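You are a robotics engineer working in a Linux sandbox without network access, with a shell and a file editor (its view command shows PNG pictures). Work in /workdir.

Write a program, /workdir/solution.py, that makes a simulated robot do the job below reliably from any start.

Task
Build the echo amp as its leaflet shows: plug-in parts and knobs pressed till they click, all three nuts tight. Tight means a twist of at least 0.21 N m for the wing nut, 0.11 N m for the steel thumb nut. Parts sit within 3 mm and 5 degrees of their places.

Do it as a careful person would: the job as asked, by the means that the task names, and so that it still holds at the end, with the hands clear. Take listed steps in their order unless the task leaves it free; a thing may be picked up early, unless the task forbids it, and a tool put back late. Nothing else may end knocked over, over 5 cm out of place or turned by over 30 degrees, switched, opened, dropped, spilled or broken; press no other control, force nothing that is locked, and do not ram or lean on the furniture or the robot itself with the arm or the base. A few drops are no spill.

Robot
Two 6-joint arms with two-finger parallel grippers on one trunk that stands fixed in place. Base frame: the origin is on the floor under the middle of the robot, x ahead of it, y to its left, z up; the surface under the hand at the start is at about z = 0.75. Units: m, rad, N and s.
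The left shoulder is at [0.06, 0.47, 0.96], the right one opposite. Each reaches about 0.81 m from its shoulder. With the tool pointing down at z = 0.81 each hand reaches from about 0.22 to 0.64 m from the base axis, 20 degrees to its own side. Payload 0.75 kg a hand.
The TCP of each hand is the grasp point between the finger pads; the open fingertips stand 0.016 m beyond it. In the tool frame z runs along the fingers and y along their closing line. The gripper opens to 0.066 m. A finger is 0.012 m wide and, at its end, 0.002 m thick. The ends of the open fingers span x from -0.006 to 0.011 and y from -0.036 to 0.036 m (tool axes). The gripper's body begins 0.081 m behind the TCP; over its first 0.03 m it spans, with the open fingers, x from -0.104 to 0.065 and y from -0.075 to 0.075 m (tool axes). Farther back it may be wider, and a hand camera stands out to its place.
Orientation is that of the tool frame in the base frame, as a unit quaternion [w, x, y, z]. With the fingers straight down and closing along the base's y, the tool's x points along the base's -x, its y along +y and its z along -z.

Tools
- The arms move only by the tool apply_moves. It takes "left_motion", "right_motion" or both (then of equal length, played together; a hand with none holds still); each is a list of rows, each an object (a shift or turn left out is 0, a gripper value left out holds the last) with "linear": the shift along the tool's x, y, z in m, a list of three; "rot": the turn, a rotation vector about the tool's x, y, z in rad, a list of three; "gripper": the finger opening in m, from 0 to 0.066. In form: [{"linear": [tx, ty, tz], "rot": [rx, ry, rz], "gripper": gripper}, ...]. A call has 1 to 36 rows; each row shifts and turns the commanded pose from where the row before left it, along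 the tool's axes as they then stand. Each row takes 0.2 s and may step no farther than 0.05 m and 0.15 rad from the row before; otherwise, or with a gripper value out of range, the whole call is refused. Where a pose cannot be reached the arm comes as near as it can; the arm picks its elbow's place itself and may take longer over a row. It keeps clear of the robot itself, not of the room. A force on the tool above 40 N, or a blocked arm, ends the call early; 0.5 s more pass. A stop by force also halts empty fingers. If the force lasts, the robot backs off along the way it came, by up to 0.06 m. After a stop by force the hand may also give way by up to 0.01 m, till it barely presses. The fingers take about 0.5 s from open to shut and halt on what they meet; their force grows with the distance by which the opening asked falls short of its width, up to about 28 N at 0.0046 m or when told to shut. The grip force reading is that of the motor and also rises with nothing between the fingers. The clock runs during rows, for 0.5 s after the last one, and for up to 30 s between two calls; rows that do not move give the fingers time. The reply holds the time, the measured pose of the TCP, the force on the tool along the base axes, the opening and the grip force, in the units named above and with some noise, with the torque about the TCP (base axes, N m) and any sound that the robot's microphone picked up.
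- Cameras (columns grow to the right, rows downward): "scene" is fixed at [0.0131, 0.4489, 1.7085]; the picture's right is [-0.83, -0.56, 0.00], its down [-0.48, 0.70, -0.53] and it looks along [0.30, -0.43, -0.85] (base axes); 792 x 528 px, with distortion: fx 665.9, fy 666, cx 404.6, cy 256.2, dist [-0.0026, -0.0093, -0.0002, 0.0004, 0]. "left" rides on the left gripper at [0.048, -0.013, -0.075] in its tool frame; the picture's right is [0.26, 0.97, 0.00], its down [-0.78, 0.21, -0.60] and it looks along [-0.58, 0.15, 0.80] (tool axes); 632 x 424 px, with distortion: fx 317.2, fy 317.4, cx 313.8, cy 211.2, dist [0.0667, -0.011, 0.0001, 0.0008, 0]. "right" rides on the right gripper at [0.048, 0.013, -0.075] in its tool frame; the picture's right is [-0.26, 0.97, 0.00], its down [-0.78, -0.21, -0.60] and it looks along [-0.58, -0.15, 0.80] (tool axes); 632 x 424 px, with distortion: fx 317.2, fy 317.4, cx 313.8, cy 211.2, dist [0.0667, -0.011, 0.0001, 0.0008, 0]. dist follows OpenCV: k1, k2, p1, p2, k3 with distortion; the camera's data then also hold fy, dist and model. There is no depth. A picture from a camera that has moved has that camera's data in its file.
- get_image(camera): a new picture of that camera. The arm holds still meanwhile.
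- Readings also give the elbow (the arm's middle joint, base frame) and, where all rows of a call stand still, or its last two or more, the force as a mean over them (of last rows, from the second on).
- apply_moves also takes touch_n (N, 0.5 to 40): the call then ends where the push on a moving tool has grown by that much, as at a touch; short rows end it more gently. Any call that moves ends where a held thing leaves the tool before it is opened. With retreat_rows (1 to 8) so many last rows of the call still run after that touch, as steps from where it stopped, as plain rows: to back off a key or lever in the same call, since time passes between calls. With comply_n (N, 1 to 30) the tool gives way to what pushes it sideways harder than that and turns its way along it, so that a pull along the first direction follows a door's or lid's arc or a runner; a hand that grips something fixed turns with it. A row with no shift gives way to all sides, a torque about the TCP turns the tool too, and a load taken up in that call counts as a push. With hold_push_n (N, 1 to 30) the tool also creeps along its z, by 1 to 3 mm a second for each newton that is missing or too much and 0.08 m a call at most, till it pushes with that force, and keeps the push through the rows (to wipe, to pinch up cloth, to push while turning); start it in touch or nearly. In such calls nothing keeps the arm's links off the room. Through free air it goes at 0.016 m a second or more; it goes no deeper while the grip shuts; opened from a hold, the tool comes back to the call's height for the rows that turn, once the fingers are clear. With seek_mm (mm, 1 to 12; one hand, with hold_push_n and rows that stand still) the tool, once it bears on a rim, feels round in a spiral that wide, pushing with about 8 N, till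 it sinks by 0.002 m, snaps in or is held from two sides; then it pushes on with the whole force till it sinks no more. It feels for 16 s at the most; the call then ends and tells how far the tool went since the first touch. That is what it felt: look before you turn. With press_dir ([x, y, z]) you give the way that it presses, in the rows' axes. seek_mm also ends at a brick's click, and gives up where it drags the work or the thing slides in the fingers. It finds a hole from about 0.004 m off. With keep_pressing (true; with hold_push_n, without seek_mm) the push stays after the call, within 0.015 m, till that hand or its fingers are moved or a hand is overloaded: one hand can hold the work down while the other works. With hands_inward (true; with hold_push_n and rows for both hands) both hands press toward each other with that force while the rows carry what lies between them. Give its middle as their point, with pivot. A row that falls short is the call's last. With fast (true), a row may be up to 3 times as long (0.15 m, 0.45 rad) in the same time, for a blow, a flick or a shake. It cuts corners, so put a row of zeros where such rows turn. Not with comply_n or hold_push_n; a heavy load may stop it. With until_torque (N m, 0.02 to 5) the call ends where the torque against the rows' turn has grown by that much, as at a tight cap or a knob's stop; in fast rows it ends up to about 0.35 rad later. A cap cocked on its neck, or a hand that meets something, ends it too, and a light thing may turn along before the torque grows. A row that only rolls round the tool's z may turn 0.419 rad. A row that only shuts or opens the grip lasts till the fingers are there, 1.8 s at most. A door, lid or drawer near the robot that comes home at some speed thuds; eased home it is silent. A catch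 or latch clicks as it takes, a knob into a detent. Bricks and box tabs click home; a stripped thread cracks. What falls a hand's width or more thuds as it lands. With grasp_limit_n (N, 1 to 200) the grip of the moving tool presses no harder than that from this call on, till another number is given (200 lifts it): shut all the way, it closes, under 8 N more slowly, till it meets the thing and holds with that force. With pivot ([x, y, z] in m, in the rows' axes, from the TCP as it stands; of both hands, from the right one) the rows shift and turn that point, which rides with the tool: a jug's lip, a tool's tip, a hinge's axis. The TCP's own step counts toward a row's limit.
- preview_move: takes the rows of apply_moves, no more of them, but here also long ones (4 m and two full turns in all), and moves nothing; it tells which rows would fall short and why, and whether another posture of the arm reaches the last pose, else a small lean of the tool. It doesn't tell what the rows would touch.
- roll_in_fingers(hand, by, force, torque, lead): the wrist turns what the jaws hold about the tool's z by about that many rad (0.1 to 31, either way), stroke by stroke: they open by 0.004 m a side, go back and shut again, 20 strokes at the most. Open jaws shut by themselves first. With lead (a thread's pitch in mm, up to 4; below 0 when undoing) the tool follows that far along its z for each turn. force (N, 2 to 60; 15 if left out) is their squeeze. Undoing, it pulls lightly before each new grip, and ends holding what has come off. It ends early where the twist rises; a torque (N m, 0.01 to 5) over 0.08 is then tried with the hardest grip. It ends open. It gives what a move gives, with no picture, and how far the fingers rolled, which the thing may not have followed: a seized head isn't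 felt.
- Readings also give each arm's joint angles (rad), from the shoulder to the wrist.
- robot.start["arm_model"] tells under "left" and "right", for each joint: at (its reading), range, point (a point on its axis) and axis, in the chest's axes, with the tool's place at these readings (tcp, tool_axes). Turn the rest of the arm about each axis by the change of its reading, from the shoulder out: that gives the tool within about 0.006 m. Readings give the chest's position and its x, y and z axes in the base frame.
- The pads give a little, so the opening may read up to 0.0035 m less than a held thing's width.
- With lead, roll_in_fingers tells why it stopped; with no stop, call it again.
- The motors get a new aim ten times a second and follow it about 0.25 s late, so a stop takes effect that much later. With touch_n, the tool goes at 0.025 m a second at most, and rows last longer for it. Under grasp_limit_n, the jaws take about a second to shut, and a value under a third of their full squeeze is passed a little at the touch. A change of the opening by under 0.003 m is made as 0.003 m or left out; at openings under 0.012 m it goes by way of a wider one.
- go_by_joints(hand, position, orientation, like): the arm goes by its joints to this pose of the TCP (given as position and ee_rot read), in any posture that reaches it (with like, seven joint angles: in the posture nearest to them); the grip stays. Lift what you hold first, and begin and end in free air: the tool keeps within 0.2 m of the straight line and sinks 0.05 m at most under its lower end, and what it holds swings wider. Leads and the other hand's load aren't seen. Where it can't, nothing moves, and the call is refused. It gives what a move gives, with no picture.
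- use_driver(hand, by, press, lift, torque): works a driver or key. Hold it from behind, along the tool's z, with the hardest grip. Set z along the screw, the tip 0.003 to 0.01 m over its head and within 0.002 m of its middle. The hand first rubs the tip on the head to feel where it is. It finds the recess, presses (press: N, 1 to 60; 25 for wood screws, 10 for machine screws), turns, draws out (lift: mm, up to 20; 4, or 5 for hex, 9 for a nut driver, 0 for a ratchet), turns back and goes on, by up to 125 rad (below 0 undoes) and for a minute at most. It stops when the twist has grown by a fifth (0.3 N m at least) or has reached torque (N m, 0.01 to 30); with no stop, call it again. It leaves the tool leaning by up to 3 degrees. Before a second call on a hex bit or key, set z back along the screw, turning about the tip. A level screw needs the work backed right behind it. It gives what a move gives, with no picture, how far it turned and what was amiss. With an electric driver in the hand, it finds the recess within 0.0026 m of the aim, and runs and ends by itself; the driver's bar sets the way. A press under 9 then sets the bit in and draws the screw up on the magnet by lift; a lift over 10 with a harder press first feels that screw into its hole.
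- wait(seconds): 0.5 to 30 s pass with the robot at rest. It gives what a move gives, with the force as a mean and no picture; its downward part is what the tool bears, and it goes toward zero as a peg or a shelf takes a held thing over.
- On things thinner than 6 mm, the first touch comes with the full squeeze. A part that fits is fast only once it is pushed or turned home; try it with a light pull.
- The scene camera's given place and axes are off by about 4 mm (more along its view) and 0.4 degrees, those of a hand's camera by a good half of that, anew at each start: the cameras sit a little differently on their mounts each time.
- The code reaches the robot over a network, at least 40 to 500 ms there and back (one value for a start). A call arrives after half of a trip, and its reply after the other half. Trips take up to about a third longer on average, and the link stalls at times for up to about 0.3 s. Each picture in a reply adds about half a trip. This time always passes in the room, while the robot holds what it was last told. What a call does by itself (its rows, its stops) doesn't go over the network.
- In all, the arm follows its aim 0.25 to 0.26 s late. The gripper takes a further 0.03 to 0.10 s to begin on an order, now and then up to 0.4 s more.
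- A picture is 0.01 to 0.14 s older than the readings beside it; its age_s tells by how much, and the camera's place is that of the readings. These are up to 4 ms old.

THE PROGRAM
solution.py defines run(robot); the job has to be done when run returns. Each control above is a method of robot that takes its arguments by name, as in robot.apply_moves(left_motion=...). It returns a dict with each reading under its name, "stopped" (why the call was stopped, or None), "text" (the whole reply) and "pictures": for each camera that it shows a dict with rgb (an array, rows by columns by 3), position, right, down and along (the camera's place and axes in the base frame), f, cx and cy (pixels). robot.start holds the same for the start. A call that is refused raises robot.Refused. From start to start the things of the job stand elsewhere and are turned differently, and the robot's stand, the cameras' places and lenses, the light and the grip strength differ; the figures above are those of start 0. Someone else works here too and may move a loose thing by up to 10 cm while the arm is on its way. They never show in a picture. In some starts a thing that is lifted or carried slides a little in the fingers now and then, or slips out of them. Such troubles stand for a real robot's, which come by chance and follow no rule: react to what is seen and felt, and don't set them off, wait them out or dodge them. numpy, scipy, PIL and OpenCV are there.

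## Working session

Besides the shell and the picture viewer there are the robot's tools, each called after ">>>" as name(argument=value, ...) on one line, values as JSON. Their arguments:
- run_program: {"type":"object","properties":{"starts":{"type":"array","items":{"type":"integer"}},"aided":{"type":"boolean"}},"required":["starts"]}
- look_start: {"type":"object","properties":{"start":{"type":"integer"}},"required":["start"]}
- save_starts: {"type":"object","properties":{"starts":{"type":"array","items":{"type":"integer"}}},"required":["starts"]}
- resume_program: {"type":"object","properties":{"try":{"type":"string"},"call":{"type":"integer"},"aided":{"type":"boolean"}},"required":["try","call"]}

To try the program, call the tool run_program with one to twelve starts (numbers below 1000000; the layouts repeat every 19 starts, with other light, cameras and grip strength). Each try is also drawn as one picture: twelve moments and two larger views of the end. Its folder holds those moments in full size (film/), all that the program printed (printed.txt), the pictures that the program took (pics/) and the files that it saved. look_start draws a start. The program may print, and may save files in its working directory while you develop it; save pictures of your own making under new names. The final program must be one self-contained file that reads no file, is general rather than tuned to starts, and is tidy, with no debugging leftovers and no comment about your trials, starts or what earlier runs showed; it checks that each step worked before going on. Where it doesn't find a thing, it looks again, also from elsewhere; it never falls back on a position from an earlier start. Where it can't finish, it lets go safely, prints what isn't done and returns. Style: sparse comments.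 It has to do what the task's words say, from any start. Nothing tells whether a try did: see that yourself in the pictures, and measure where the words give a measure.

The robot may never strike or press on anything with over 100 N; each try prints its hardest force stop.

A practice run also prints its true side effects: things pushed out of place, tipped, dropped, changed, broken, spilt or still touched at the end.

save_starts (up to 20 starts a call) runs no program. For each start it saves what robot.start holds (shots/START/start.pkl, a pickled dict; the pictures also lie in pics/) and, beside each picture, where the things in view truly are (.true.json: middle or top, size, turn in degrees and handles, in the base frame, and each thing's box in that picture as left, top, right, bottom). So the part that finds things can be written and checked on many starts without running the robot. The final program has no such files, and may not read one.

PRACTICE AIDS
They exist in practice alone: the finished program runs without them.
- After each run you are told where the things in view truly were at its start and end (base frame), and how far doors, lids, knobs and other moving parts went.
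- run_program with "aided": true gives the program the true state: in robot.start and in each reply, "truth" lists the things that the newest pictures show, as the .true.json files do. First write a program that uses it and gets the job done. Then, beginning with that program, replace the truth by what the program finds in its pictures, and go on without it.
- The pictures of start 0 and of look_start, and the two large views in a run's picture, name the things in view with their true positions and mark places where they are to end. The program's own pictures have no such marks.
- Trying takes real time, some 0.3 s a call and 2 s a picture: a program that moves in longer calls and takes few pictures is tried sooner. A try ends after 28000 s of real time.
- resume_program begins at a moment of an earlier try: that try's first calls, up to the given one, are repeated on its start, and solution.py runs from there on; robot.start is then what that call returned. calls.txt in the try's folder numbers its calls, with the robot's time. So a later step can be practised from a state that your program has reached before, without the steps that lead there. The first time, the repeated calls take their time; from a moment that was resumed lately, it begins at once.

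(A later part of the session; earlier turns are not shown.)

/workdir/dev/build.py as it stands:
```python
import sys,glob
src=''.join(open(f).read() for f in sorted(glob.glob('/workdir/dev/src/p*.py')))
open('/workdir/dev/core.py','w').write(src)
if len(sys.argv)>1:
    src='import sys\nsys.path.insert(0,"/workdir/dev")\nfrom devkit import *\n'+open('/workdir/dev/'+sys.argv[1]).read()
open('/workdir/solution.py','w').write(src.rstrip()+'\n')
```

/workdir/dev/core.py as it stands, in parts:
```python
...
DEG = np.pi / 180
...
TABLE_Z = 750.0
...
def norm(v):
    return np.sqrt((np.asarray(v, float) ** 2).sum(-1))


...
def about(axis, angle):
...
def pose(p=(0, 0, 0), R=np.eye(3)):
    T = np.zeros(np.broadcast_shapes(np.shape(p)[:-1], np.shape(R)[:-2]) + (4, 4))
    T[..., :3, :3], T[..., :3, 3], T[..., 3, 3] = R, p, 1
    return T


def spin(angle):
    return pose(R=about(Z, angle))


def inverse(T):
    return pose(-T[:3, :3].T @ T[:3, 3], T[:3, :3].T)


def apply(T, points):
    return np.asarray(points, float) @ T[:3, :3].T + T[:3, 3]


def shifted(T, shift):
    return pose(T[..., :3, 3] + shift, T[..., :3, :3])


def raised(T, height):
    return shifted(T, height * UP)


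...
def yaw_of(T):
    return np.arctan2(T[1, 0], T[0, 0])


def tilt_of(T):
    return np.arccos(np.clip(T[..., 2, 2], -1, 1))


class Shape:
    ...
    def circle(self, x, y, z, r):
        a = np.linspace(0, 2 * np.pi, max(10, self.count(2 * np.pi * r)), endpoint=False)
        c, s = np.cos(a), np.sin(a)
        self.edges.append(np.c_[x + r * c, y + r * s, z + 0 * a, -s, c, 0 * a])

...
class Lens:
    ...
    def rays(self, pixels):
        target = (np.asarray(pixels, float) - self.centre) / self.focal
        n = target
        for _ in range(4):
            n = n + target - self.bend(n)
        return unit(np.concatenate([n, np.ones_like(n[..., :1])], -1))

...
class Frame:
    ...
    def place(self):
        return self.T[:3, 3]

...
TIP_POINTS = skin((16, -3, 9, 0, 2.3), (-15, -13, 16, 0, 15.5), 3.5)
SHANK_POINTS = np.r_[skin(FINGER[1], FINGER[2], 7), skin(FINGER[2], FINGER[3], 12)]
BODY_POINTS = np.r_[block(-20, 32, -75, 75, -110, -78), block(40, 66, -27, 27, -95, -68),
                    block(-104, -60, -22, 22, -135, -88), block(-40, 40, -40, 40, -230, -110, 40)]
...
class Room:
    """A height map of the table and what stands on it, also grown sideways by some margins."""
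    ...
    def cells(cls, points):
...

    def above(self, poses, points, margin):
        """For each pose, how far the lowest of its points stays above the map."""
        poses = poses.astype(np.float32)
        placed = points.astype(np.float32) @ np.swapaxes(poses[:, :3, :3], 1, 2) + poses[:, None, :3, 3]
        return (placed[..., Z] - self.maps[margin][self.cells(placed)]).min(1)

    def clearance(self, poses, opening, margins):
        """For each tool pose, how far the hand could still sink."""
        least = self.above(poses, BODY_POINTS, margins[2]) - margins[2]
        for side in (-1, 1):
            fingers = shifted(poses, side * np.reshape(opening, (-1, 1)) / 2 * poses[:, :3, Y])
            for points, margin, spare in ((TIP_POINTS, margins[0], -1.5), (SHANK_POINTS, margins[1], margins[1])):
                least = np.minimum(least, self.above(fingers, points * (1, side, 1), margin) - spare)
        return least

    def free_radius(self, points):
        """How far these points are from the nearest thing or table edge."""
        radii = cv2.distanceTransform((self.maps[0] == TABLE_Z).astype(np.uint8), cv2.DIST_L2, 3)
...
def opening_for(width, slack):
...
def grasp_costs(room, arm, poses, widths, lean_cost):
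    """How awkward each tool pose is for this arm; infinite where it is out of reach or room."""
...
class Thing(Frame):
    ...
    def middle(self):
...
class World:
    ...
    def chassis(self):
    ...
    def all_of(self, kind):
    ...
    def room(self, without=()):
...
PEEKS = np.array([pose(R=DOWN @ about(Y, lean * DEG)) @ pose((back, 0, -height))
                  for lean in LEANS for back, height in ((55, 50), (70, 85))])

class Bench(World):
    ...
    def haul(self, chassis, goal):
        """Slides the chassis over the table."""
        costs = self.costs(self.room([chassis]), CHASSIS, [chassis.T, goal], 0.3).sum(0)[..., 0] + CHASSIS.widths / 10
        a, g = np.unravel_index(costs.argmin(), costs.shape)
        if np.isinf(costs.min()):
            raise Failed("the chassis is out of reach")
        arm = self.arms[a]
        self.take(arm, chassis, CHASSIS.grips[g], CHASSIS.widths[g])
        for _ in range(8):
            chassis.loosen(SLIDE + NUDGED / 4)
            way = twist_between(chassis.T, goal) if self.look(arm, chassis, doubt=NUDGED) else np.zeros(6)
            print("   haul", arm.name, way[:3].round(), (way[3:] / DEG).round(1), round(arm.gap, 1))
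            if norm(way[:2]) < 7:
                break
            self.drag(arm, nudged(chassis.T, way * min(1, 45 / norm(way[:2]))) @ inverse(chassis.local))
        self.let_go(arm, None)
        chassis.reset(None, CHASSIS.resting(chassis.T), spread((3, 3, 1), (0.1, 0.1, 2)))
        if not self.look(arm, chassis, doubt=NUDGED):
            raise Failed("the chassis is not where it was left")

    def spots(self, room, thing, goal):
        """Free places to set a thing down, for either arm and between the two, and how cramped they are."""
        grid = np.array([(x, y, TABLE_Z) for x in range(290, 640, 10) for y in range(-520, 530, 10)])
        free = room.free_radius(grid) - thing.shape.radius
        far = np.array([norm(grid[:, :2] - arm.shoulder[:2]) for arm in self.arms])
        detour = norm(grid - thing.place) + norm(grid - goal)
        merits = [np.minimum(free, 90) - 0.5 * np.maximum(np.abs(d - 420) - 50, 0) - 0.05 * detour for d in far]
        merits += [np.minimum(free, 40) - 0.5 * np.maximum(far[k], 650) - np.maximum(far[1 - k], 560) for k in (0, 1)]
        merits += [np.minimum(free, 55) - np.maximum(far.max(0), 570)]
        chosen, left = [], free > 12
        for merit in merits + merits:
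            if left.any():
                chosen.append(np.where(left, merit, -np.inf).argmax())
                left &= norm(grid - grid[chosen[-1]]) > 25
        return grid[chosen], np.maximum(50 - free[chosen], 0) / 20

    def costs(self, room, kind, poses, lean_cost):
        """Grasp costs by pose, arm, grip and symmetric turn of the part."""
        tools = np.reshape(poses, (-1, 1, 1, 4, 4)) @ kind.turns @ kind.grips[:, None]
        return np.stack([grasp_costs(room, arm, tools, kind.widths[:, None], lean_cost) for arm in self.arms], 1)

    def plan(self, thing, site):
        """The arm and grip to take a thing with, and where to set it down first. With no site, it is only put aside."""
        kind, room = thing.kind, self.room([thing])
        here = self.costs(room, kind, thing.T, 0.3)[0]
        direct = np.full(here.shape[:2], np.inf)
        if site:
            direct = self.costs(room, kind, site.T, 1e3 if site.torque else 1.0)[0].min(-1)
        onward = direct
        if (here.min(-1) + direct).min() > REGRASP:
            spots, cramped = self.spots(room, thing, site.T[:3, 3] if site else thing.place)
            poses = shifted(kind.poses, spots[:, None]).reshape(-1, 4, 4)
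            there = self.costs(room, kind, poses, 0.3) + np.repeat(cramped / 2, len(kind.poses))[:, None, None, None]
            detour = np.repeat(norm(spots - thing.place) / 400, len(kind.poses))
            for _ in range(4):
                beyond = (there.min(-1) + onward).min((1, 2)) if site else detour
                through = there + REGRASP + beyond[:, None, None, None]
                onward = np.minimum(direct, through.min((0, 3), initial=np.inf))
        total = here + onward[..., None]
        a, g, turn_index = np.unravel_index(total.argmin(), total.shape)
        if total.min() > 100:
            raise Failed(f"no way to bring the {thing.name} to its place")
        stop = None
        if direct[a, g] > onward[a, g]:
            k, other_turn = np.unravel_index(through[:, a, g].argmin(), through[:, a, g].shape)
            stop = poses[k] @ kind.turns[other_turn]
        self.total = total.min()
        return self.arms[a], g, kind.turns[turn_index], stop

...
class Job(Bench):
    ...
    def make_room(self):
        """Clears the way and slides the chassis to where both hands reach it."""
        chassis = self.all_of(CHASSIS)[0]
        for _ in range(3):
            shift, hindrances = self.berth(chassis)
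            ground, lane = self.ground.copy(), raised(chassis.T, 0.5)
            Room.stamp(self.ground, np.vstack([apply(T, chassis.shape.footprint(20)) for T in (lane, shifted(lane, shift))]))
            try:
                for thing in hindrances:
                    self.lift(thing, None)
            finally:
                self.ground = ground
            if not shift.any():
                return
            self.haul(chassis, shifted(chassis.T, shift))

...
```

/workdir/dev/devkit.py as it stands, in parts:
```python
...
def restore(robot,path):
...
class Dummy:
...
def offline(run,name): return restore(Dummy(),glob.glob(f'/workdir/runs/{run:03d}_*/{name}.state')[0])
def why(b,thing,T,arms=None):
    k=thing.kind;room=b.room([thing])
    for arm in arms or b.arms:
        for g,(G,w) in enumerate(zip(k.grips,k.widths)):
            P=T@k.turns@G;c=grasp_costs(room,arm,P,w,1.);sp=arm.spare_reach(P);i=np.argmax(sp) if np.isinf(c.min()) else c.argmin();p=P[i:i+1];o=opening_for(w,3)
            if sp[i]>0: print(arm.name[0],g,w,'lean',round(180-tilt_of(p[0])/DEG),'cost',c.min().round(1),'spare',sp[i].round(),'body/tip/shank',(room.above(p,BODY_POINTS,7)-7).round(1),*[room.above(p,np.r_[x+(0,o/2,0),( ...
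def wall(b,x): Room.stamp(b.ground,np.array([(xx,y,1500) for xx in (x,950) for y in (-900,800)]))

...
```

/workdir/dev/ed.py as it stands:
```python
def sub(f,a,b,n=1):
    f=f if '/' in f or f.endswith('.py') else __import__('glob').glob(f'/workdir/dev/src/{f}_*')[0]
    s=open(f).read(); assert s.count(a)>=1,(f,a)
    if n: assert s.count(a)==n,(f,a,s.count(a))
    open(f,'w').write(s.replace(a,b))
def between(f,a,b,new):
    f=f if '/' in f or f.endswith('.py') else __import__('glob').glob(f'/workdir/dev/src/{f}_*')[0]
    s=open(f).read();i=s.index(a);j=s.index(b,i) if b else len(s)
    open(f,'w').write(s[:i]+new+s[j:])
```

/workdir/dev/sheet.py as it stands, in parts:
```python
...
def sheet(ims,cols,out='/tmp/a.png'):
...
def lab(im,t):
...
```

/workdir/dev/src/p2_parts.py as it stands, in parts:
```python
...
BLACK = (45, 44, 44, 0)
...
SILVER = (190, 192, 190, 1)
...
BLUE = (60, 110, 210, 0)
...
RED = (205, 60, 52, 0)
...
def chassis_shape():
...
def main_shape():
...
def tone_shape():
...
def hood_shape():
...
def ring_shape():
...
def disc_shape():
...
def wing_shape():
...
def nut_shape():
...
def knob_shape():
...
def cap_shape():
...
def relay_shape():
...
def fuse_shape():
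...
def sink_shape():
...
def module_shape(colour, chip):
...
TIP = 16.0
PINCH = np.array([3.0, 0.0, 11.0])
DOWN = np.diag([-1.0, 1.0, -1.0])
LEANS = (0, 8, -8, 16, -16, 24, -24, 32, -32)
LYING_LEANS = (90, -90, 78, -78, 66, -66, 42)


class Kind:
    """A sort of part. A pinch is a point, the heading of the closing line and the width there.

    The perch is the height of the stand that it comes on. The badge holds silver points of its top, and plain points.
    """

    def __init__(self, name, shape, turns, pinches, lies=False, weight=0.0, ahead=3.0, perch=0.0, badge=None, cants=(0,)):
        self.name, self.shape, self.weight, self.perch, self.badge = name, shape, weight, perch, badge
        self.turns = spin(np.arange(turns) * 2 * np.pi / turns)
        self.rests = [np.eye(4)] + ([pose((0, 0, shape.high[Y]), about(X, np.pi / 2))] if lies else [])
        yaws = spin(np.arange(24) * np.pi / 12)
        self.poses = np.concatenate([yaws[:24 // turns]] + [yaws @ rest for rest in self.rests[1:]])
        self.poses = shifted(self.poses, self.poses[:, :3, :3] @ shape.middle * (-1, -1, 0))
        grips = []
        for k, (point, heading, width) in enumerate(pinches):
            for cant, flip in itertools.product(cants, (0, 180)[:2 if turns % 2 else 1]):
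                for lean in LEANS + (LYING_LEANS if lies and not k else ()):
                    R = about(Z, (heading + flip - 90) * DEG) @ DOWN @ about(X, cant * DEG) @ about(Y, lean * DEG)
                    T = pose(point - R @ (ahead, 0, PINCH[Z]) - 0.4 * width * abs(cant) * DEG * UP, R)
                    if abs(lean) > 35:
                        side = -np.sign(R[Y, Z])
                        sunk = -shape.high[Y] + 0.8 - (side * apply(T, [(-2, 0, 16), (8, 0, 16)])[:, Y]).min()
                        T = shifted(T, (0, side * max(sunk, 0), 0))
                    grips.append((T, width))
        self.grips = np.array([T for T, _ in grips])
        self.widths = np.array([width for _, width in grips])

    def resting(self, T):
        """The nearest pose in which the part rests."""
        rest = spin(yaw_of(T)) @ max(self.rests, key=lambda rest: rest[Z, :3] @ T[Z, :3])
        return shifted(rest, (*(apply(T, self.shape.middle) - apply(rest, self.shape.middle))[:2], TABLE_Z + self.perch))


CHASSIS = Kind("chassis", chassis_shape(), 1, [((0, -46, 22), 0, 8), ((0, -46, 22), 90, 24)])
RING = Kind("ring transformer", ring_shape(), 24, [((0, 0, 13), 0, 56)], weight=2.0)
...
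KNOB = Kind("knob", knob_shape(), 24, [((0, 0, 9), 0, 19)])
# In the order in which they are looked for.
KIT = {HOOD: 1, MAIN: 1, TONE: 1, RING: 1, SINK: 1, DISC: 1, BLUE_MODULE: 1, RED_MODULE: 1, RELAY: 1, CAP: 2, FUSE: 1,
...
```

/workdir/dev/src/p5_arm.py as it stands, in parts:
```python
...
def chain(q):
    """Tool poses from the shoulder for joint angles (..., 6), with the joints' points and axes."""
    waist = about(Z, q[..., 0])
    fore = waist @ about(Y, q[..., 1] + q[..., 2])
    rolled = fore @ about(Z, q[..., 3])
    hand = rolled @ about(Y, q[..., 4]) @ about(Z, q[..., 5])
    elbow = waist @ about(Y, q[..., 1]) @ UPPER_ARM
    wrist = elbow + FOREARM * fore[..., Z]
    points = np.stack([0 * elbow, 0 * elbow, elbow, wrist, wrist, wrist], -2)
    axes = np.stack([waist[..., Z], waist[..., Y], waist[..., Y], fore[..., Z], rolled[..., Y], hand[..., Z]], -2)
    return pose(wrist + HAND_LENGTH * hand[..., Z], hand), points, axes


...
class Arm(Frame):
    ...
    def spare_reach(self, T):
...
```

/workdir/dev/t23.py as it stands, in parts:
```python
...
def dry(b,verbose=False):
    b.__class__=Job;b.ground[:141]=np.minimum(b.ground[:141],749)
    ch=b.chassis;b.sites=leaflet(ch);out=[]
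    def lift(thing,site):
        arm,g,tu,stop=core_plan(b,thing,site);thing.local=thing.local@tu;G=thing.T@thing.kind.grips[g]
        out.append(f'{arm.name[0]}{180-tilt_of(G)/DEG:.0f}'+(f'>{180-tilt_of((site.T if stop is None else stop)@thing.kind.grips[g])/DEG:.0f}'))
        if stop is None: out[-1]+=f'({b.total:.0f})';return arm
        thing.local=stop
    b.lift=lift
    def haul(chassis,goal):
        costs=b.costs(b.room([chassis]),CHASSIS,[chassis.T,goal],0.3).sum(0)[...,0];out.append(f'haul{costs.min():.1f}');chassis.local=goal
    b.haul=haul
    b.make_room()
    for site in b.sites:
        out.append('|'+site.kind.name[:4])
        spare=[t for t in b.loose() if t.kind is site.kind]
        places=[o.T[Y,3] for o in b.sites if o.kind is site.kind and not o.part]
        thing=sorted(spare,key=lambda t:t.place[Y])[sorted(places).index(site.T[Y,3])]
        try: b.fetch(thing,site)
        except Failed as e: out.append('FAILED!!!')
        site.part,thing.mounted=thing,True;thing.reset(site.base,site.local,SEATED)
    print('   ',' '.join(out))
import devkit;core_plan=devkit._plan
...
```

```bash
cd /workdir/dev; python3 - <<'E'
from ed import *
between('p2','LEANS = ','class Kind','''LEANS = (0, 8, -8, 16, -16, 24, -24, 32, -32)
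LYING_LEANS = (42, 66, -66, 78, -78, 90, -90, 102, -102, 112, -112, 122, -122)


''')
sub('p2','''A pinch is a point, the heading of the closing line and the width there.''','''A pinch is a point, the heading and the cant of the closing line, and the width there.''')
sub('p2',''', badge=None, cants=(0,)):''',''', badge=None):''')
between('p2','''        grips = []
''','''    def resting''','''        flips, height = (0, 180)[:2 if turns % 2 else 1], shape.high[Z]
        holds = list(itertools.product(pinches, flips, LEANS))
        if lies:
            holds += itertools.product(pinches[:1], flips, LYING_LEANS)
            holds += itertools.product([((0, 0, height / 2), 90, cant, height) for cant in (-90, 90)], flips, LEANS[:9 if turns < 3 else 1])
        grips = []
        for (point, heading, cant, _), flip, lean in holds:
            R = about(Z, (heading + flip - 90) * DEG) @ DOWN @ about(X, cant * DEG) @ about(Y, lean * DEG)
            T = pose(point - R @ (ahead, 0, PINCH[Z]), R)
            if max(abs(lean), abs(cant)) > 35:
                side = -np.sign(R[Y, Z])
                sunk = 0.8 - shape.high[Y] - (side * apply(T, [(-2, 0, TIP), (8, 0, TIP)])[:, Y]).min()
                T = shifted(T, (0, side * max(sunk, 0), 0))
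            grips.append(T)
        self.grips, self.widths = np.array(grips), np.array([hold[0][3] for hold in holds])

''')
between('p2','CHASSIS = Kind','# In the order','''CHASSIS = Kind("chassis", chassis_shape(), 1, [((0, -46, 22), 0, 0, 8), ((0, -46, 22), 90, 0, 24)])
RING = Kind("ring transformer", ring_shape(), 24, [((0, 0, 13), 0, 0, 56)], weight=2.0)
DISC = Kind("clamp disc", disc_shape(), 24, [((0, 0, 7.8), 0, 0, 16)])
WING = Kind("wing nut", wing_shape(), 2, [((0, 0, 8), 90, 0, 13)], ahead=1.0)
TONE = Kind("tone board", tone_shape(), 1, [((x, 0, 8), 90, 0, 13.5) for x in (-19, 19)], perch=1.0)
MAIN = Kind("main board", main_shape(), 1, [((0, 0, z), 90, cant, 56) for z, cant in ((2.5, 0), (0, 7), (0, -7))], perch=11.0)
CAP = Kind("capacitor", cap_shape(), 24, [((0, 0, 17), 0, 0, 16)], lies=True,
           badge=([(x, y, 26) for x in (-2, 2) for y in (-2, 2)], [(x, 7, z) for x in (-3, 3) for z in (6, 20)]))
RELAY = Kind("relay", relay_shape(), 2, [((0, 0, 12), 0, 0, 15), ((0, 0, 12), 90, 0, 19)])
FUSE = Kind("fuse", fuse_shape(), 2, [((0, 0, 12), 0, 0, 19), ((0, 0, 12), 90, 0, 5)], lies=True,
            badge=([(x, 0, 17) for x in (-5.6, -4.4, 4.4, 5.6)], [(x, 0, 17) for x in (-1.5, -0.5, 0.5, 1.5)]))
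SINK = Kind("heat sink", sink_shape(), 2, [((0, 0, 21), 0, 0, 40), ((0, 0, 24), 90, 0, 14)], lies=True)
MODULE_PINCHES = [((0, 0, 22), 0, 0, 5), ((0, 0, 24), 90, 0, 24)]
BLUE_MODULE = Kind("blue module", module_shape(BLUE, BLACK), 2, MODULE_PINCHES, perch=4.0)
RED_MODULE = Kind("red module", module_shape(RED, SILVER), 2, MODULE_PINCHES, perch=4.0)
HOOD = Kind("hood", hood_shape(), 1, [((0, 6, 83), 90, 0, 9)], weight=2.5)
NUT = Kind("thumb nut", nut_shape(), 24, [((0, 0, 6.5), 0, 0, 14)], ahead=1.0)
KNOB = Kind("knob", knob_shape(), 24, [((0, 0, 9), 0, 0, 19)])
''')
sub('pA','raised(chassis.T, 0.5)','raised(CHASSIS.resting(chassis.T), 0.5)')
E
python3 build.py; time python3 t23.py 0 20 21 22 23 24 26 31 32 33 34 35 37 2>&1 | grep -v 'berth .0. 0. 0.*\[\]'
```

```text
0 0 [467. -32. 750.]
   berth [-140.   30.    0.] 6.9 stay 111.6 ['clamp disc']
    r0>0 haul0.1 |ring l0>0(0) |clam r8>8(1) |wing l0>0(0) |tone r0>0(0) |main r7>7(6) |fuse r0>0 r48>42 r0>0(0) |rela r0>0(0) |capa r0>0 r48>42 r0>0(0) |capa r0>0 r48>42 r0>0(0) |heat r32>32 r48>42 r0>0(0) |blue r2>0(0) |red  r1>0(0) |hood l0>0(0) |thum r16>16 l16>16 l0>0(0) |thum r0>0(0) |knob l0>0(0) |knob l0>0(0) |knob l0>0(0) |knob FAILED!!!
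20 1 [469.  67. 750.]
   berth [-140.  -10.    0.] 11.7 stay 113.8 ['ring transformer', 'thumb nut']
    l0>0 r0>0 haul0.0 |ring l0>0(0) |clam l0>0(0) |wing l0>0(0) |tone r0>0(0) |main r0>0(0) |fuse r32>32 r48>42 r0>0(0) |rela r0>0(0) |capa r48>42 r8>8(1) |capa r0>0 r48>42 r8>8(1) |heat r0>0 r48>42 r8>8(0) |blue r8>8(0) |red  r0>0(0) |hood l0>0(0) |thum l16>16 l0>0(0) |thum r0>0(0) |knob l0>0(0) |knob l0>0(0) |knob l0>0(0) |knob l0>0(0)
21 2 [484.  70. 749.]
   berth [-150.  -20.    0.] 12.9 stay 134.2 ['ring transformer', 'fuse']
    l0>0 r0>0 haul0.0 |ring l0>0(0) |clam l1>0(0) |wing l0>0(0) |tone r1>0(0) |main r0>0(0) |fuse r48>42 r0>0(0) |rela r0>0(0) |capa r0>0 r48>42 r8>8(1) |capa r48>42 r8>8(1) |heat r0>0 r48>42 r8>8(0) |blue r8>8(0) |red  r2>0(0) |hood l0>0(0) |thum r32>32 l16>16 l0>0(0) |thum r0>0(0) |knob l32>32(6) |knob l32>32(6) |knob l24>24(3) |knob l0>0(0)
22 3 [522.   1. 750.]
   berth [-160.   10.    0.] 8.8 stay 325.9 ['ring transformer', 'capacitor']
    l1>0 r0>0 haul1.2 |ring l0>0(0) |clam l0>0(0) |wing l0>0(0) |tone r0>0(0) |main r11>11(4) |fuse FAILED!!! |rela r0>0(0) |capa r0>0 r48>42 r8>8(0) |capa r0>0 r48>42 r8>8(0) |heat r0>0 r48>42 r0>0(0) |blue r1>0(0) |red  r0>0(0) |hood l0>0(0) |thum r24>24 l24>24 l0>0(0) |thum r0>0(0) |knob l0>0(0) |knob l0>0(0) |knob l0>0(0) |knob l8>8(0)
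23 4 [437. -29. 750.]
   berth [-110.   30.    0.] 6.0 stay 85.7 ['capacitor']
    r0>0 haul0.0 |ring l0>0(0) |clam l1>0(0) |wing FAILED!!! |tone r0>0(0) |main r16>16(4) |fuse r0>0 r48>42 r0>0(0) |rela r0>0(0) |capa r48>42 r0>0(0) |capa r30>0 r48>42 r0>0(0) |heat r0>0 r48>42 r0>0(0) |blue r3>0(0) |red  r0>0(0) |hood l0>0(0) |thum r24>24 l16>16 l0>0(0) |thum r0>0(0) |knob l0>0(0) |knob l0>0(0) |knob l32>32 l0>0(0) |knob l8>8(0)
24 5 [457.  68. 750.]
   berth [-130.  -20.    0.] 4.6 stay 99.1 ['ring transformer']
    l0>0 haul0.0 |ring l0>0(0) |clam l0>0(0) |wing FAILED!!! |tone r0>0(0) |main FAILED!!! |fuse r0>0 l48>42 l0>0(0) |rela r0>0(0) |capa r48>42 l0>0(0) |capa r0>0 r48>42 l0>0(0) |heat r48>42 r8>8(0) |blue r2>0(0) |red  r1>0(0) |hood l0>0(0) |thum r16>16 l16>16 l0>0(0) |thum r0>0(0) |knob l0>0(0) |knob l0>0(0) |knob l16>16(1) |knob l24>24(3)
26 7 [519.  82. 750.]
   berth [-140.  -70.    0.] 13.0 stay 231.2 ['ring transformer', 'thumb nut']
    l0>0 r0>0 haul0.0 |ring l0>0(0) |clam l0>0(0) |wing l0>0(0) |tone r2>0(0) |main r8>8(1) |fuse FAILED!!! |rela r0>0(0) |capa r0>0 r48>42 r8>8(1) |capa r48>42 r8>8(0) |heat r16>16 r48>42 r0>0(0) |blue r1>0(0) |red  r1>0(0) |hood l0>0(0) |thum r32>32 l32>32 l0>0(0) |thum r0>0(0) |knob l0>0(0) |knob l0>0(0) |knob l8>8(0) |knob l8>8(0)
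31 12 [514.  49. 750.]
   berth [-150.  -10.    0.] 10.4 stay 249.7 ['ring transformer', 'relay']
    l0>0 r0>0 haul0.2 |ring l0>0(0) |clam l0>0(0) |wing l0>0(0) |tone FAILED!!! |main r7>7(3) |fuse r0>0 r48>42 r0>0(0) |rela r0>0(0) |capa r48>42 r8>8(1) |capa r48>42 r8>8(1) |heat r16>16 r48>42 r8>8(0) |blue r8>8(1) |red  r1>0(0) |hood l0>0(0) |thum r16>16 l24>24 l0>0(0) |thum r0>0(0) |knob l0>0(0) |knob l0>0(0) |knob l32>32(5) |knob l0>0(0)
32 13 [434. -31. 750.]
   berth [-70. -40.   0.] 23.0 stay 149.1 ['tone board']
Traceback (most recent call last):
  File "/workdir/dev/t23.py", line 29, in <module>
    dry(b)
    ~~~^^^
  File "/workdir/dev/t23.py", line 15, in dry
    b.make_room()
    ~~~~~~~~~~~^^
  File "/workdir/dev/core.py", line 2059, in make_room
    self.lift(thing, None)
    ~~~~~~~~~^^^^^^^^^^^^^
  File "/workdir/dev/t23.py", line 7, in lift
    arm,g,tu,stop=core_plan(b,thing,site);thing.local=thing.local@tu;G=thing.T@thing.kind.grips[g]
                  ~~~~~~~~~^^^^^^^^^^^^^^
  File "/workdir/dev/core.py", line 1841, in plan
    raise Failed(f"no way to bring the {thing.name} to its place")
core.Failed: no way to bring the tone board to its place
real	0m36.061s
user	0m42.514s
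sys	0m1.513s
```

```bash
cd /workdir/dev; cat > t24.py <<'E'
from t18 import *
ims=[]
for n,name in ((0,'knob'),(22,'fuse'),(26,'fuse'),(23,'wing nut'),(24,'wing nut'),(24,'main board'),(31,'tone board'),(32,'tone board')):
    b=restore(Dummy(),f'/tmp/all{n}.state');k=KINDS[name]
    m=max(b.all_of(k),key=lambda t:t.place[0])
    mp=b.room().maps[0];im=np.full(mp.shape+(3,),255,np.uint8);im[mp<750]=170
    q=mp>750;im[q]=cv2.applyColorMap(np.clip((mp[q]-750)*1.2+20,0,255).astype(np.uint8),cv2.COLORMAP_JET)[:,0]
    c=(m.middle[:2]-Room.CORNER).astype(int);cv2.circle(im,(int(c[1]),int(c[0])),4,(0,255,0),-1)
    ims.append(lab(cv2.resize(im[c[0]-130:c[0]+130,c[1]-150:c[1]+150][::-1,::-1],None,fx=1.4,fy=1.4),f'{n} {name} {m.middle.round()} {yaw_of(m.T)/DEG:.0f}'))
sheet(ims,4)
E
python3 t24.py
```

```text
(no output)
```

View /tmp/a.png

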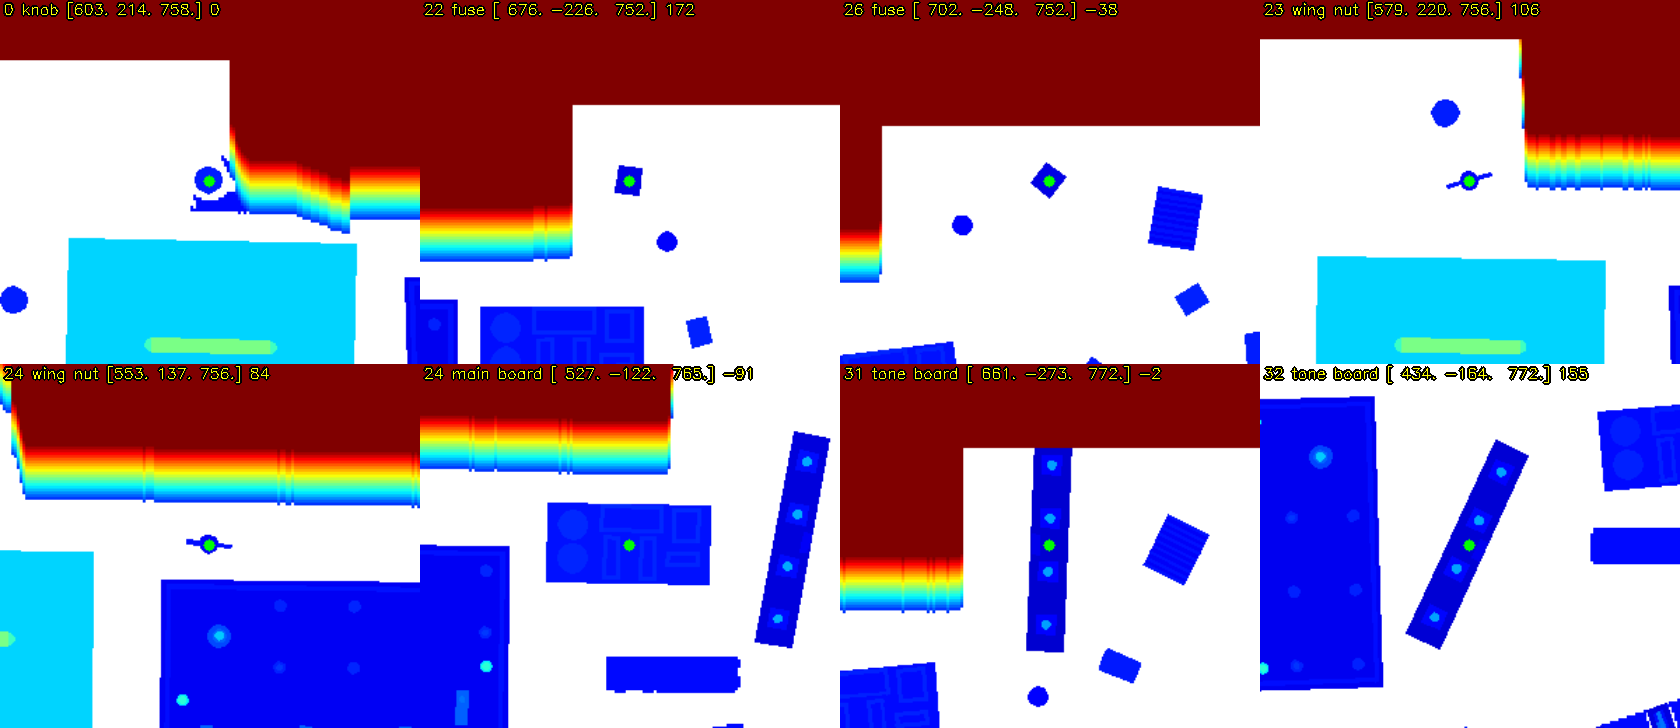

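```bash
cd /workdir/dev; python3 - <<'E'
from ed import *
between('p2','LEANS = ','class Kind','''LEANS = (0, 8, -8, 16, -16, 24, -24, 32, -32, 40, -40, 48, -48)
UPENDING = 42


''')
between('p2','class Kind','    def resting','''class Kind:
    """A sort of part. A pinch is a point, the heading of the closing line and the width there; spares are second best.

    The perch is the height of the stand that it comes on. The badge holds silver points of its top, and plain points.
    """

    def __init__(self, name, shape, turns, pinches, spares=(), lies=False, weight=0.0, ahead=3.0, perch=0.0, badge=None):
        self.name, self.shape, self.weight, self.perch, self.badge = name, shape, weight, perch, badge
        self.turns = spin(np.arange(turns) * 2 * np.pi / turns)
        self.rests = [np.eye(4)] + ([pose((0, 0, shape.high[Y]), about(X, np.pi / 2))] if lies else [])
        yaws = spin(np.arange(24) * np.pi / 12)
        self.poses = np.concatenate([yaws[:24 // turns]] + [yaws @ rest for rest in self.rests[1:]])
        self.poses = shifted(self.poses, self.poses[:, :3, :3] @ shape.middle * (-1, -1, 0))
        grips = []

        def add(rest, point, heading, width, fine, flips, leans=LEANS):
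            for flip, lean in itertools.product(flips, leans):
                R = about(Z, (heading + flip - 90) * DEG) @ DOWN @ about(Y, lean * DEG)
                T = pose(apply(rest, point) - R @ (ahead, 0, PINCH[Z]), R)
                T = raised(T, max(0.8 - apply(T, [(-2, 0, TIP), (8, 0, TIP)])[:, Z].min(), 0) * (perch < 2))
                grips.append((inverse(rest) @ T, width, fine))

        for pinch in [*pinches, *spares]:
            add(self.rests[0], *pinch, 2.0 * (pinch in spares), (0, 180)[:1 + turns % 2], LEANS[:9 if lies else None])
        if lies:
            add(self.rests[1], *pinches[0], 0.0, (0, 180))
            add(self.rests[1], shape.middle, 90, shape.high[Z], 1.0, (0, 180), LEANS[:1 if turns > 2 else None])
        self.grips, self.widths, self.fines = (np.array(column) for column in zip(*grips))

''')
sub('p2','UPENDING = 42\n','')
between('p2','CHASSIS = Kind','# In the order','''CHASSIS = Kind("chassis", chassis_shape(), 1, [((0, -46, 22), 0, 8)], [((0, -46, 22), 90, 24)])
RING = Kind("ring transformer", ring_shape(), 24, [((0, 0, 13), 0, 56)], weight=2.0)
DISC = Kind("clamp disc", disc_shape(), 24, [((0, 0, 7.8), 0, 16)])
WING = Kind("wing nut", wing_shape(), 2, [((0, 0, 8), 90, 13)], [((0, 0, 9), 0, 32)], ahead=1.0)
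TONE = Kind("tone board", tone_shape(), 1, [((x, 0, 8), 90, 13.5) for x in (-19, 19)], perch=1.0)
MAIN = Kind("main board", main_shape(), 1, [((0, 0, 2.5), 90, 56)], [((1, -20, 7.6), 0, 37.5)], perch=11.0)
CAP = Kind("capacitor", cap_shape(), 24, [((0, 0, 17), 0, 16)], lies=True,
           badge=([(x, y, 26) for x in (-2, 2) for y in (-2, 2)], [(x, 7, z) for x in (-3, 3) for z in (6, 20)]))
RELAY = Kind("relay", relay_shape(), 2, [((0, 0, 12), 0, 15), ((0, 0, 12), 90, 19)])
FUSE = Kind("fuse", fuse_shape(), 2, [((0, 0, 12), 0, 19), ((0, 0, 12), 90, 5)], lies=True,
            badge=([(x, 0, 17) for x in (-5.6, -4.4, 4.4, 5.6)], [(x, 0, 17) for x in (-1.5, -0.5, 0.5, 1.5)]))
SINK = Kind("heat sink", sink_shape(), 2, [((0, 0, 21), 0, 40), ((0, 0, 24), 90, 14)], lies=True)
MODULE_PINCHES = [((0, 0, 22), 0, 5), ((0, 0, 24), 90, 24)]
BLUE_MODULE = Kind("blue module", module_shape(BLUE, BLACK), 2, MODULE_PINCHES, perch=4.0)
RED_MODULE = Kind("red module", module_shape(RED, SILVER), 2, MODULE_PINCHES, perch=4.0)
HOOD = Kind("hood", hood_shape(), 1, [((0, 6, 83), 90, 9)], weight=2.5)
NUT = Kind("thumb nut", nut_shape(), 24, [((0, 0, 6.5), 0, 14)], ahead=1.0)
KNOB = Kind("knob", knob_shape(), 24, [((0, 0, 9), 0, 19)])
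''')
f='p9'
between(f,'    def spots','    def costs','''    def spots(self, room, thing, goal):
        """Poses in which to set a thing down, for either arm and between the two, and how cramped they are."""
        grid = np.array([(x, y, TABLE_Z) for x in range(290, 640, 10) for y in range(-520, 530, 10)])
        free = room.free_radius(grid) - min(thing.shape.radius, 40)
        far = np.array([norm(grid[:, :2] - arm.shoulder[:2]) for arm in self.arms])
        detour = norm(grid - thing.place) + norm(grid - goal)
        merits = [np.minimum(free, 90) - 0.5 * np.maximum(np.abs(d - 420) - 50, 0) - 0.05 * detour for d in far]
        merits += [np.minimum(free, 40) - 0.5 * np.maximum(far[k], 650) - np.maximum(far[1 - k], 560) for k in (0, 1)]
        merits += [np.minimum(free, 55) - np.maximum(far.max(0), 570)]
        chosen, left = [], free > 12
        for merit in merits + merits:
            if left.any():
                chosen.append(np.where(left, merit, -np.inf).argmax())
                left &= norm(grid - grid[chosen[-1]]) > 25
        poses = shifted(thing.kind.poses, grid[chosen, None]).reshape(-1, 4, 4)
        free = room.free_radius(placed(poses, thing.shape.points)).min(1)
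        return poses[free > 10], np.maximum(50 - free[free > 10], 0) / 20

''')
sub(f,'''for arm in self.arms], 1)

    def plan''','''for arm in self.arms],
                        1) + kind.fines[:, None]

    def plan''')
between(f,'            spots, cramped','            for _ in range(4)','''            poses, cramped = self.spots(room, thing, site.T[:3, 3] if site else thing.place)
            there = self.costs(room, kind, poses, 0.3) + cramped[:, None, None, None] / 2
            detour = norm(poses[:, :3, 3] - thing.place) / 400
''')
sub(f,'[..., 0] + CHASSIS.widths / 10','[..., 0]')
sub('p1','''def shifted(''','''def placed(poses, points):
    """The points as each of the poses puts them."""
    return points @ np.swapaxes(poses[:, :3, :3], 1, 2) + poses[:, None, :3, 3]


def shifted(''')
between('p6','        poses = poses.astype','    def clearance','''        points = placed(poses.astype(np.float32), points.astype(np.float32))
        return (points[..., Z] - self.maps[margin][self.cells(points)]).min(1)

''')
sub('p9','for lean in LEANS for back','for lean in LEANS[:9] for back')
E
python3 build.py; time python3 t23.py 0 20 21 22 23 24 26 31 32 33 34 35 37 2>&1 | grep -v 'berth .0. 0. 0.*\[\]'
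```

```text
0 0 [467. -32. 750.]
   berth [-140.   30.    0.] 6.9 stay 111.6 ['clamp disc']
    l0>0 haul0.1 |ring l0>0(0) |clam l0>0(0) |wing l0>0(0) |tone r0>0(0) |main r0>0(7) |fuse r8>8 r40>50 r0>0(0) |rela r0>0(0) |capa r0>0 r40>50 r0>0(0) |capa r0>0 r40>50 r0>0(0) |heat r32>32 r40>50 r0>0(0) |blue r2>0(0) |red  r1>0(0) |hood l0>0(0) |thum r16>16 l16>16 l0>0(0) |thum r0>0(0) |knob l0>0(0) |knob l0>0(0) |knob l0>0(0) |knob FAILED!!!
20 1 [469.  67. 750.]
   berth [-140.  -10.    0.] 11.7 stay 113.8 ['ring transformer', 'thumb nut']
    l0>0 r0>0 haul0.0 |ring l0>0(0) |clam l0>0(0) |wing l0>0(0) |tone r0>0(0) |main r0>0(0) |fuse r32>32 r40>50 r0>0(0) |rela r0>0(0) |capa r40>50 l0>0(0) |capa r0>0 r40>50 l0>0(0) |heat r0>0 r40>50 r8>8(0) |blue r8>8(0) |red  r0>0(0) |hood l0>0(0) |thum l16>16 l0>0(0) |thum r0>0(0) |knob l0>0(0) |knob l0>0(0) |knob l0>0(0) |knob l0>0(0)
21 2 [484.  70. 749.]
   berth [-150.  -20.    0.] 12.9 stay 134.2 ['ring transformer', 'fuse']
    l0>0 r0>0 haul0.0 |ring l0>0(0) |clam l1>0(0) |wing l0>0(0) |tone r1>0(0) |main r0>0(0) |fuse r40>50 r0>0(0) |rela r0>0(0) |capa r0>0 r40>50 l0>0(0) |capa r48>42 r8>8(1) |heat r0>0 r40>50 r8>8(0) |blue r8>8(0) |red  r2>0(0) |hood l0>0(0) |thum r32>32 l16>16 l0>0(0) |thum r0>0(0) |knob l32>32(6) |knob l32>32(6) |knob l24>24(3) |knob l0>0(0)
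22 3 [522.   1. 750.]
   berth [-160.   10.    0.] 8.8 stay 325.9 ['ring transformer', 'capacitor']
    l1>0 r0>0 haul1.5 |ring l0>0(0) |clam l0>0(0) |wing l0>0(0) |tone r0>0(0) |main r0>0(7) |fuse FAILED!!! |rela r0>0(0) |capa r0>0 r40>50 r8>8(0) |capa r0>0 r40>50 r8>8(0) |heat r0>0 r40>50 r0>0(0) |blue r1>0(0) |red  r0>0(0) |hood l0>0(0) |thum r24>24 l24>24 l0>0(0) |thum r0>0(0) |knob l0>0(0) |knob l0>0(0) |knob l0>0(0) |knob l8>8(0)
23 4 [437. -29. 750.]
   berth [-110.   30.    0.] 6.0 stay 85.7 ['capacitor']
    r0>0 haul0.0 |ring l0>0(0) |clam l1>0(0) |wing FAILED!!! |tone r0>0(0) |main r16>16(4) |fuse r0>0 r40>50 r0>0(0) |rela r0>0(0) |capa r0>0 r40>50 r0>0(0) |capa r30>0 r40>50 r0>0(0) |heat r0>0 r40>50 r0>0(0) |blue r3>0(0) |red  r0>0(0) |hood l0>0(0) |thum r24>24 l16>16 l0>0(0) |thum r0>0(0) |knob l0>0(0) |knob l0>0(0) |knob l32>32 l0>0(0) |knob l8>8(0)
24 5 [457.  68. 750.]
   berth [-130.  -20.    0.] 4.6 stay 99.1 ['ring transformer']
    l0>0 haul0.0 |ring l0>0(0) |clam l0>0(0) |wing l24>24 l0>0(0) |tone r0>0(0) |main r1>0(7) |fuse r0>0 r40>50 r0>0(0) |rela r0>0(0) |capa r48>42 l0>0(0) |capa r0>0 r40>50 l0>0(0) |heat r40>50 r8>8(0) |blue r2>0(0) |red  r1>0(0) |hood l0>0(0) |thum l40>40 l0>0(0) |thum r0>0(0) |knob l0>0(0) |knob l0>0(0) |knob l16>16(1) |knob l24>24(3)
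26 7 [519.  82. 750.]
   berth [-140.  -70.    0.] 13.0 stay 231.2 ['ring transformer', 'thumb nut']
    l0>0 r0>0 haul0.0 |ring l0>0(0) |clam l0>0(0) |wing l0>0(0) |tone r2>0(0) |main r8>8(1) |fuse FAILED!!! |rela r0>0(0) |capa r0>0 r40>50 r8>8(1) |capa r48>42 r8>8(0) |heat r16>16 r40>50 r0>0(0) |blue r1>0(0) |red  r1>0(0) |hood l0>0(0) |thum r40>40 l0>0(0) |thum r0>0(0) |knob l0>0(0) |knob l0>0(0) |knob l8>8(0) |knob l8>8(0)
31 12 [514.  49. 750.]
   berth [-150.  -10.    0.] 10.4 stay 249.7 ['ring transformer', 'relay']
    l0>0 r0>0 haul0.2 |ring l0>0(0) |clam l0>0(0) |wing l0>0(0) |tone r40>40 r0>0(0) |main r0>0(4) |fuse r0>0 r40>50 r0>0(0) |rela r0>0(0) |capa r48>42 r8>8(1) |capa r0>0 r40>50 r8>8(1) |heat r32>32 r40>50 r8>8(0) |blue r8>8(1) |red  r1>0(0) |hood l0>0(0) |thum r16>16 l24>24 l0>0(0) |thum r0>0(0) |knob l0>0(0) |knob l0>0(0) |knob l32>32(5) |knob l0>0(0)
32 13 [434. -31. 750.]
   berth [-70. -40.   0.] 23.0 stay 149.1 ['tone board']
    r0>0 haul0.2 |ring l0>0 r8>8(0) |clam l32>32(9) |wing l0>0 r0>0(1) |tone r0>0(0) |main r1>0(3) |fuse r0>0 r40>50 r0>0(0) |rela r0>0(0) |capa r48>42 r0>0(0) |capa r40>50 r0>0(0) |heat r40>50 r0>0(0) |blue r1>0(0) |red  r2>0(0) |hood l32>32(7) |thum r0>0(0) |thum r0>0(0) |knob l8>8(1) |knob l8>8(0) |knob l8>8(0) |knob l0>0(0)
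33 14 [417. 113. 749.]
   berth [-10.  20.   0.] 14.4 stay 15.3 []
    haul0.0 |ring l0>0(0) |clam l1>0(0) |wing l0>0(0) |tone r0>0 l16>16(2) |main r16>16 r32>32(10) |fuse r0>0 l40>50 l0>0(0) |rela l16>16 l0>0(0) |capa r0>0 l40>50 l0>0(0) |capa r40>50 l0>0(0) |heat r8>8 l40>50 l0>0(0) |blue l16>16(2) |red  r2>0 l0>0(0) |hood l0>0(0) |thum r0>0 l0>0(0) |thum FAILED!!! |knob l16>16(1) |knob l0>0(0) |knob l0>0(0) |knob l0>0(0)
34 15 [424. -50. 750.]
   berth [-90.  10.   0.] 16.5 stay 35.1 ['clamp disc']
    r0>0 haul0.2 |ring l8>8(1) |clam r0>0(0) |wing l32>32 r0>0(0) |tone r0>0(0) |main r8>8(0) |fuse r40>50 r0>0(0) |rela r16>16(1) |capa r0>0 r40>50 r0>0(0) |capa r48>42 r0>0(0) |heat r0>0 r40>50 r0>0(0) |blue r0>0(0) |red  r1>0(0) |hood l8>8(0) |thum r0>0(0) |thum r16>16 l16>16 l0>0(0) |knob l24>24(3) |knob l24>24(6) |knob l8>8(0) |knob l0>0(0)
35 16 [441. -86. 750.]
   berth [-60. -20.   0.] 20.2 stay 80.9 ['ring transformer']
    l8>8 haul0.2 |ring r8>8(1) |clam l0>0 r8>8(0) |wing FAILED!!! |tone r4>0(0) |main r8>8(8) |fuse FAILED!!! |rela r0>0(0) |capa r0>0 r40>50 r0>0(0) |capa r0>0 r40>50 r0>0(0) |heat r0>0 r40>50 r0>0(0) |blue r0>0(0) |red  r1>0(0) |hood l0>0 l24>24(4) |thum r0>0(0) |thum r0>0(0) |knob l0>0 r8>8(0) |knob l0>0 r8>8(0) |knob l0>0 r8>8(0) |knob l16>16(2)
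37 18 [453. 143. 750.]
   berth [-10.  10.   0.] 20.9 stay 21.2 []
    haul0.0 |ring l1>0(0) |clam l0>0(0) |wing l0>0(0) |tone l1>0(0) |main r9>8 l16>16(6) |fuse r0>0 r40>50 l0>0(0) |rela r0>0 l0>0(0) |capa r40>50 l0>0(0) |capa r0>0 r40>50 l0>0(0) |heat r0>0 r40>50 l0>0(0) |blue l8>8(1) |red  r1>0 l0>0(0) |hood l0>0(0) |thum r32>32 l0>0(0) |thum r32>32 l0>0(0) |knob l0>0(0) |knob l0>0(0) |knob l0>0(0) |knob l0>0(0)
real	1m24.328s
user	1m34.664s
sys	0m3.258s
```

```bash
cd /workdir/dev; python3 - <<'E'
from ed import *
between('devkit.py','def why(','def wall','''def why(b,thing,T,arms=None,top=4):
    k=thing.kind;room=b.room([thing]);rows=[]
    for arm in arms or b.arms:
        for g,(G,w) in enumerate(zip(k.grips,k.widths)):
            P=T@k.turns@G;c=grasp_costs(room,arm,P,w,1.);sp=np.minimum(arm.spare_reach(P),arm.spare_reach(raised(P,40))+2);o=opening_for(w,3)
            for i in range(len(P)):
                p=P[i:i+1]
                if sp[i]>-10 and tilt_of(p[0])>124*DEG and abs(p[0,2,1])<.15:
                    cl=[room.above(p,BODY_POINTS,7)[0]-7]+[room.above(p,np.r_[x+(0,o/2,0),(x+(0,o/2,0))*(1,-1,1)],m)[0] for x,m in((TIP_POINTS,1),(SHANK_POINTS,3))]
                    rows.append((min(min(cl),sp[i]-14),f'     {arm.name[0]} g{g} w{w} lean {180-tilt_of(p[0])/DEG:.0f} cost {c[i]:.1f} spare {sp[i]:.0f} body/tip/shank {np.round(cl)}'))
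    for _,r in sorted(rows,reverse=True)[:top]: print(r)
''')
sub('t23.py',"out.append('FAILED!!!')","out.append('FAILED!!!');print('  ',thing.name,thing.middle.round(),'here');why(b,thing,thing.T);print('   site',site.T[:3,3].round());why(b,thing,site.T,top=2)")
sub('t23.py',"    print('   ',' '.join(out))","    if '-q' not in os.environ.get('Q',''): print('   ',' '.join(out))")
E
(Q=-q python3 t23.py 22 26 23 > /tmp/o1 2>&1 &); Q=-q python3 t23.py 33 35 0 2>&1 | grep -v berth; sleep 3; grep -v berth /tmp/o1
```

```text
33 14 [417. 113. 749.]
   thumb nut [556.  51. 755.] here
     r g12 w14 lean 48 cost inf spare 11 body/tip/shank [ 7.  0. 16.]
     l g4 w14 lean 16 cost inf spare 7 body/tip/shank [-2.  0. -7.]
     l g4 w14 lean 16 cost inf spare 6 body/tip/shank [-2.  0. 14.]
     l g3 w14 lean 16 cost inf spare 4 body/tip/shank [-3.  1. -8.]
   site [321. 159. 810.]
     l g0 w14 lean 0 cost 0.0 spare 129 body/tip/shank [44.  1. 32.]
     l g0 w14 lean 0 cost 0.0 spare 130 body/tip/shank [54.  1. 32.]
35 16 [441. -86. 750.]
   wing nut [623. 193. 756.] here
     l g12 w13 lean 48 cost inf spare 54 body/tip/shank [-48.  -0. -75.]
     l g11 w13 lean 48 cost inf spare 53 body/tip/shank [-100.    2.  -77.]
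     l g10 w13 lean 40 cost inf spare 54 body/tip/shank [ -68.    0. -110.]
     l g9 w13 lean 40 cost inf spare 53 body/tip/shank [-100.    2. -111.]
   site [ 352. -168.  791.]
     r g13 w32 lean 0 cost 0.0 spare 126 body/tip/shank [51. 11. 42.]
     r g13 w32 lean 0 cost 0.0 spare 126 body/tip/shank [80. 11. 42.]
   fuse [ 611. -303.  752.] here
     r g64 w17.05 lean 32 cost inf spare 1 body/tip/shank [ 24.   0. -45.]
     r g52 w17.05 lean 32 cost inf spare 4 body/tip/shank [ 23.   0. -69.]
     r g50 w17.05 lean 24 cost inf spare 52 body/tip/shank [-193.    0. -109.]
     r g62 w17.05 lean 24 cost inf spare 2 body/tip/shank [-193.    0.  -98.]
   site [359. -33. 769.]
     r g9 w5.0 lean 0 cost 3.0 spare 72 body/tip/shank [38.  2. 15.]
     l g9 w5.0 lean 0 cost 3.7 spare 20 body/tip/shank [38.  2. 15.]
0 0 [467. -32. 750.]
   knob [603. 214. 758.] here
     l g7 w19 lean 32 cost inf spare 68 body/tip/shank [  7. -10.  15.]
     l g7 w19 lean 32 cost inf spare 54 body/tip/shank [ 16. -10.  18.]
     l g9 w19 lean 40 cost inf spare 13 body/tip/shank [  9. -11.  16.]
     l g9 w19 lean 40 cost inf spare 60 body/tip/shank [  9. -11.  11.]
   site [283. -61. 813.]
     r g0 w19 lean 0 cost 1.0 spare 128 body/tip/shank [48.  5. 19.]
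     r g0 w19 lean 0 cost 1.0 spare 127 body/tip/shank [68.  5. 19.]
22 3 [522.   1. 750.]
   fuse [ 676. -226.  752.] here
     r g55 w17.05 lean 48 cost inf spare 38 body/tip/shank [ -70.    0. -149.]
     r g69 w17.05 lean 48 cost inf spare 38 body/tip/shank [ -55.    0. -156.]
     r g53 w17.05 lean 40 cost inf spare 36 body/tip/shank [-120.    0. -177.]
     r g67 w17.05 lean 40 cost inf spare 35 body/tip/shank [ -96.    0. -182.]
   site [382. -62. 769.]
     r g9 w5.0 lean 0 cost 3.0 spare 85 body/tip/shank [38.  2. 15.]
     r g9 w5.0 lean 0 cost 3.0 spare 81 body/tip/shank [38.  2. 15.]
26 7 [519.  82. 750.]
   fuse [ 702. -248.  752.] here
     r g43 w19.0 lean 48 cost inf spare 25 body/tip/shank [-7.  0. 16.]
     r g29 w19.0 lean 48 cost inf spare 25 body/tip/shank [-29.   0.  10.]
     r g27 w19.0 lean 40 cost inf spare 22 body/tip/shank [-662.    0.   18.]
     r g41 w19.0 lean 40 cost inf spare 20 body/tip/shank [-666.    0.   20.]
   site [391. -63. 769.]
     r g9 w5.0 lean 0 cost 3.0 spare 82 body/tip/shank [38.  2. 15.]
     r g9 w5.0 lean 0 cost 3.0 spare 77 body/tip/shank [38.  2.  9.]
23 4 [437. -29. 750.]
   wing nut [579. 220. 756.] here
     l g5 w13 lean 24 cost inf spare 66 body/tip/shank [-0.  2. 13.]
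     l g7 w13 lean 32 cost inf spare 69 body/tip/shank [-12.   1.  -4.]
     l g8 w13 lean 32 cost inf spare 69 body/tip/shank [-21.  -0.  -4.]
     l g9 w13 lean 40 cost inf spare 68 body/tip/shank [-29.   1. -13.]
   site [356.  64. 792.]
     l g13 w32 lean 0 cost 0.0 spare 97 body/tip/shank [51. 11. 42.]
     l g13 w32 lean 0 cost 0.0 spare 98 body/tip/shank [78. 11. 42.]
```

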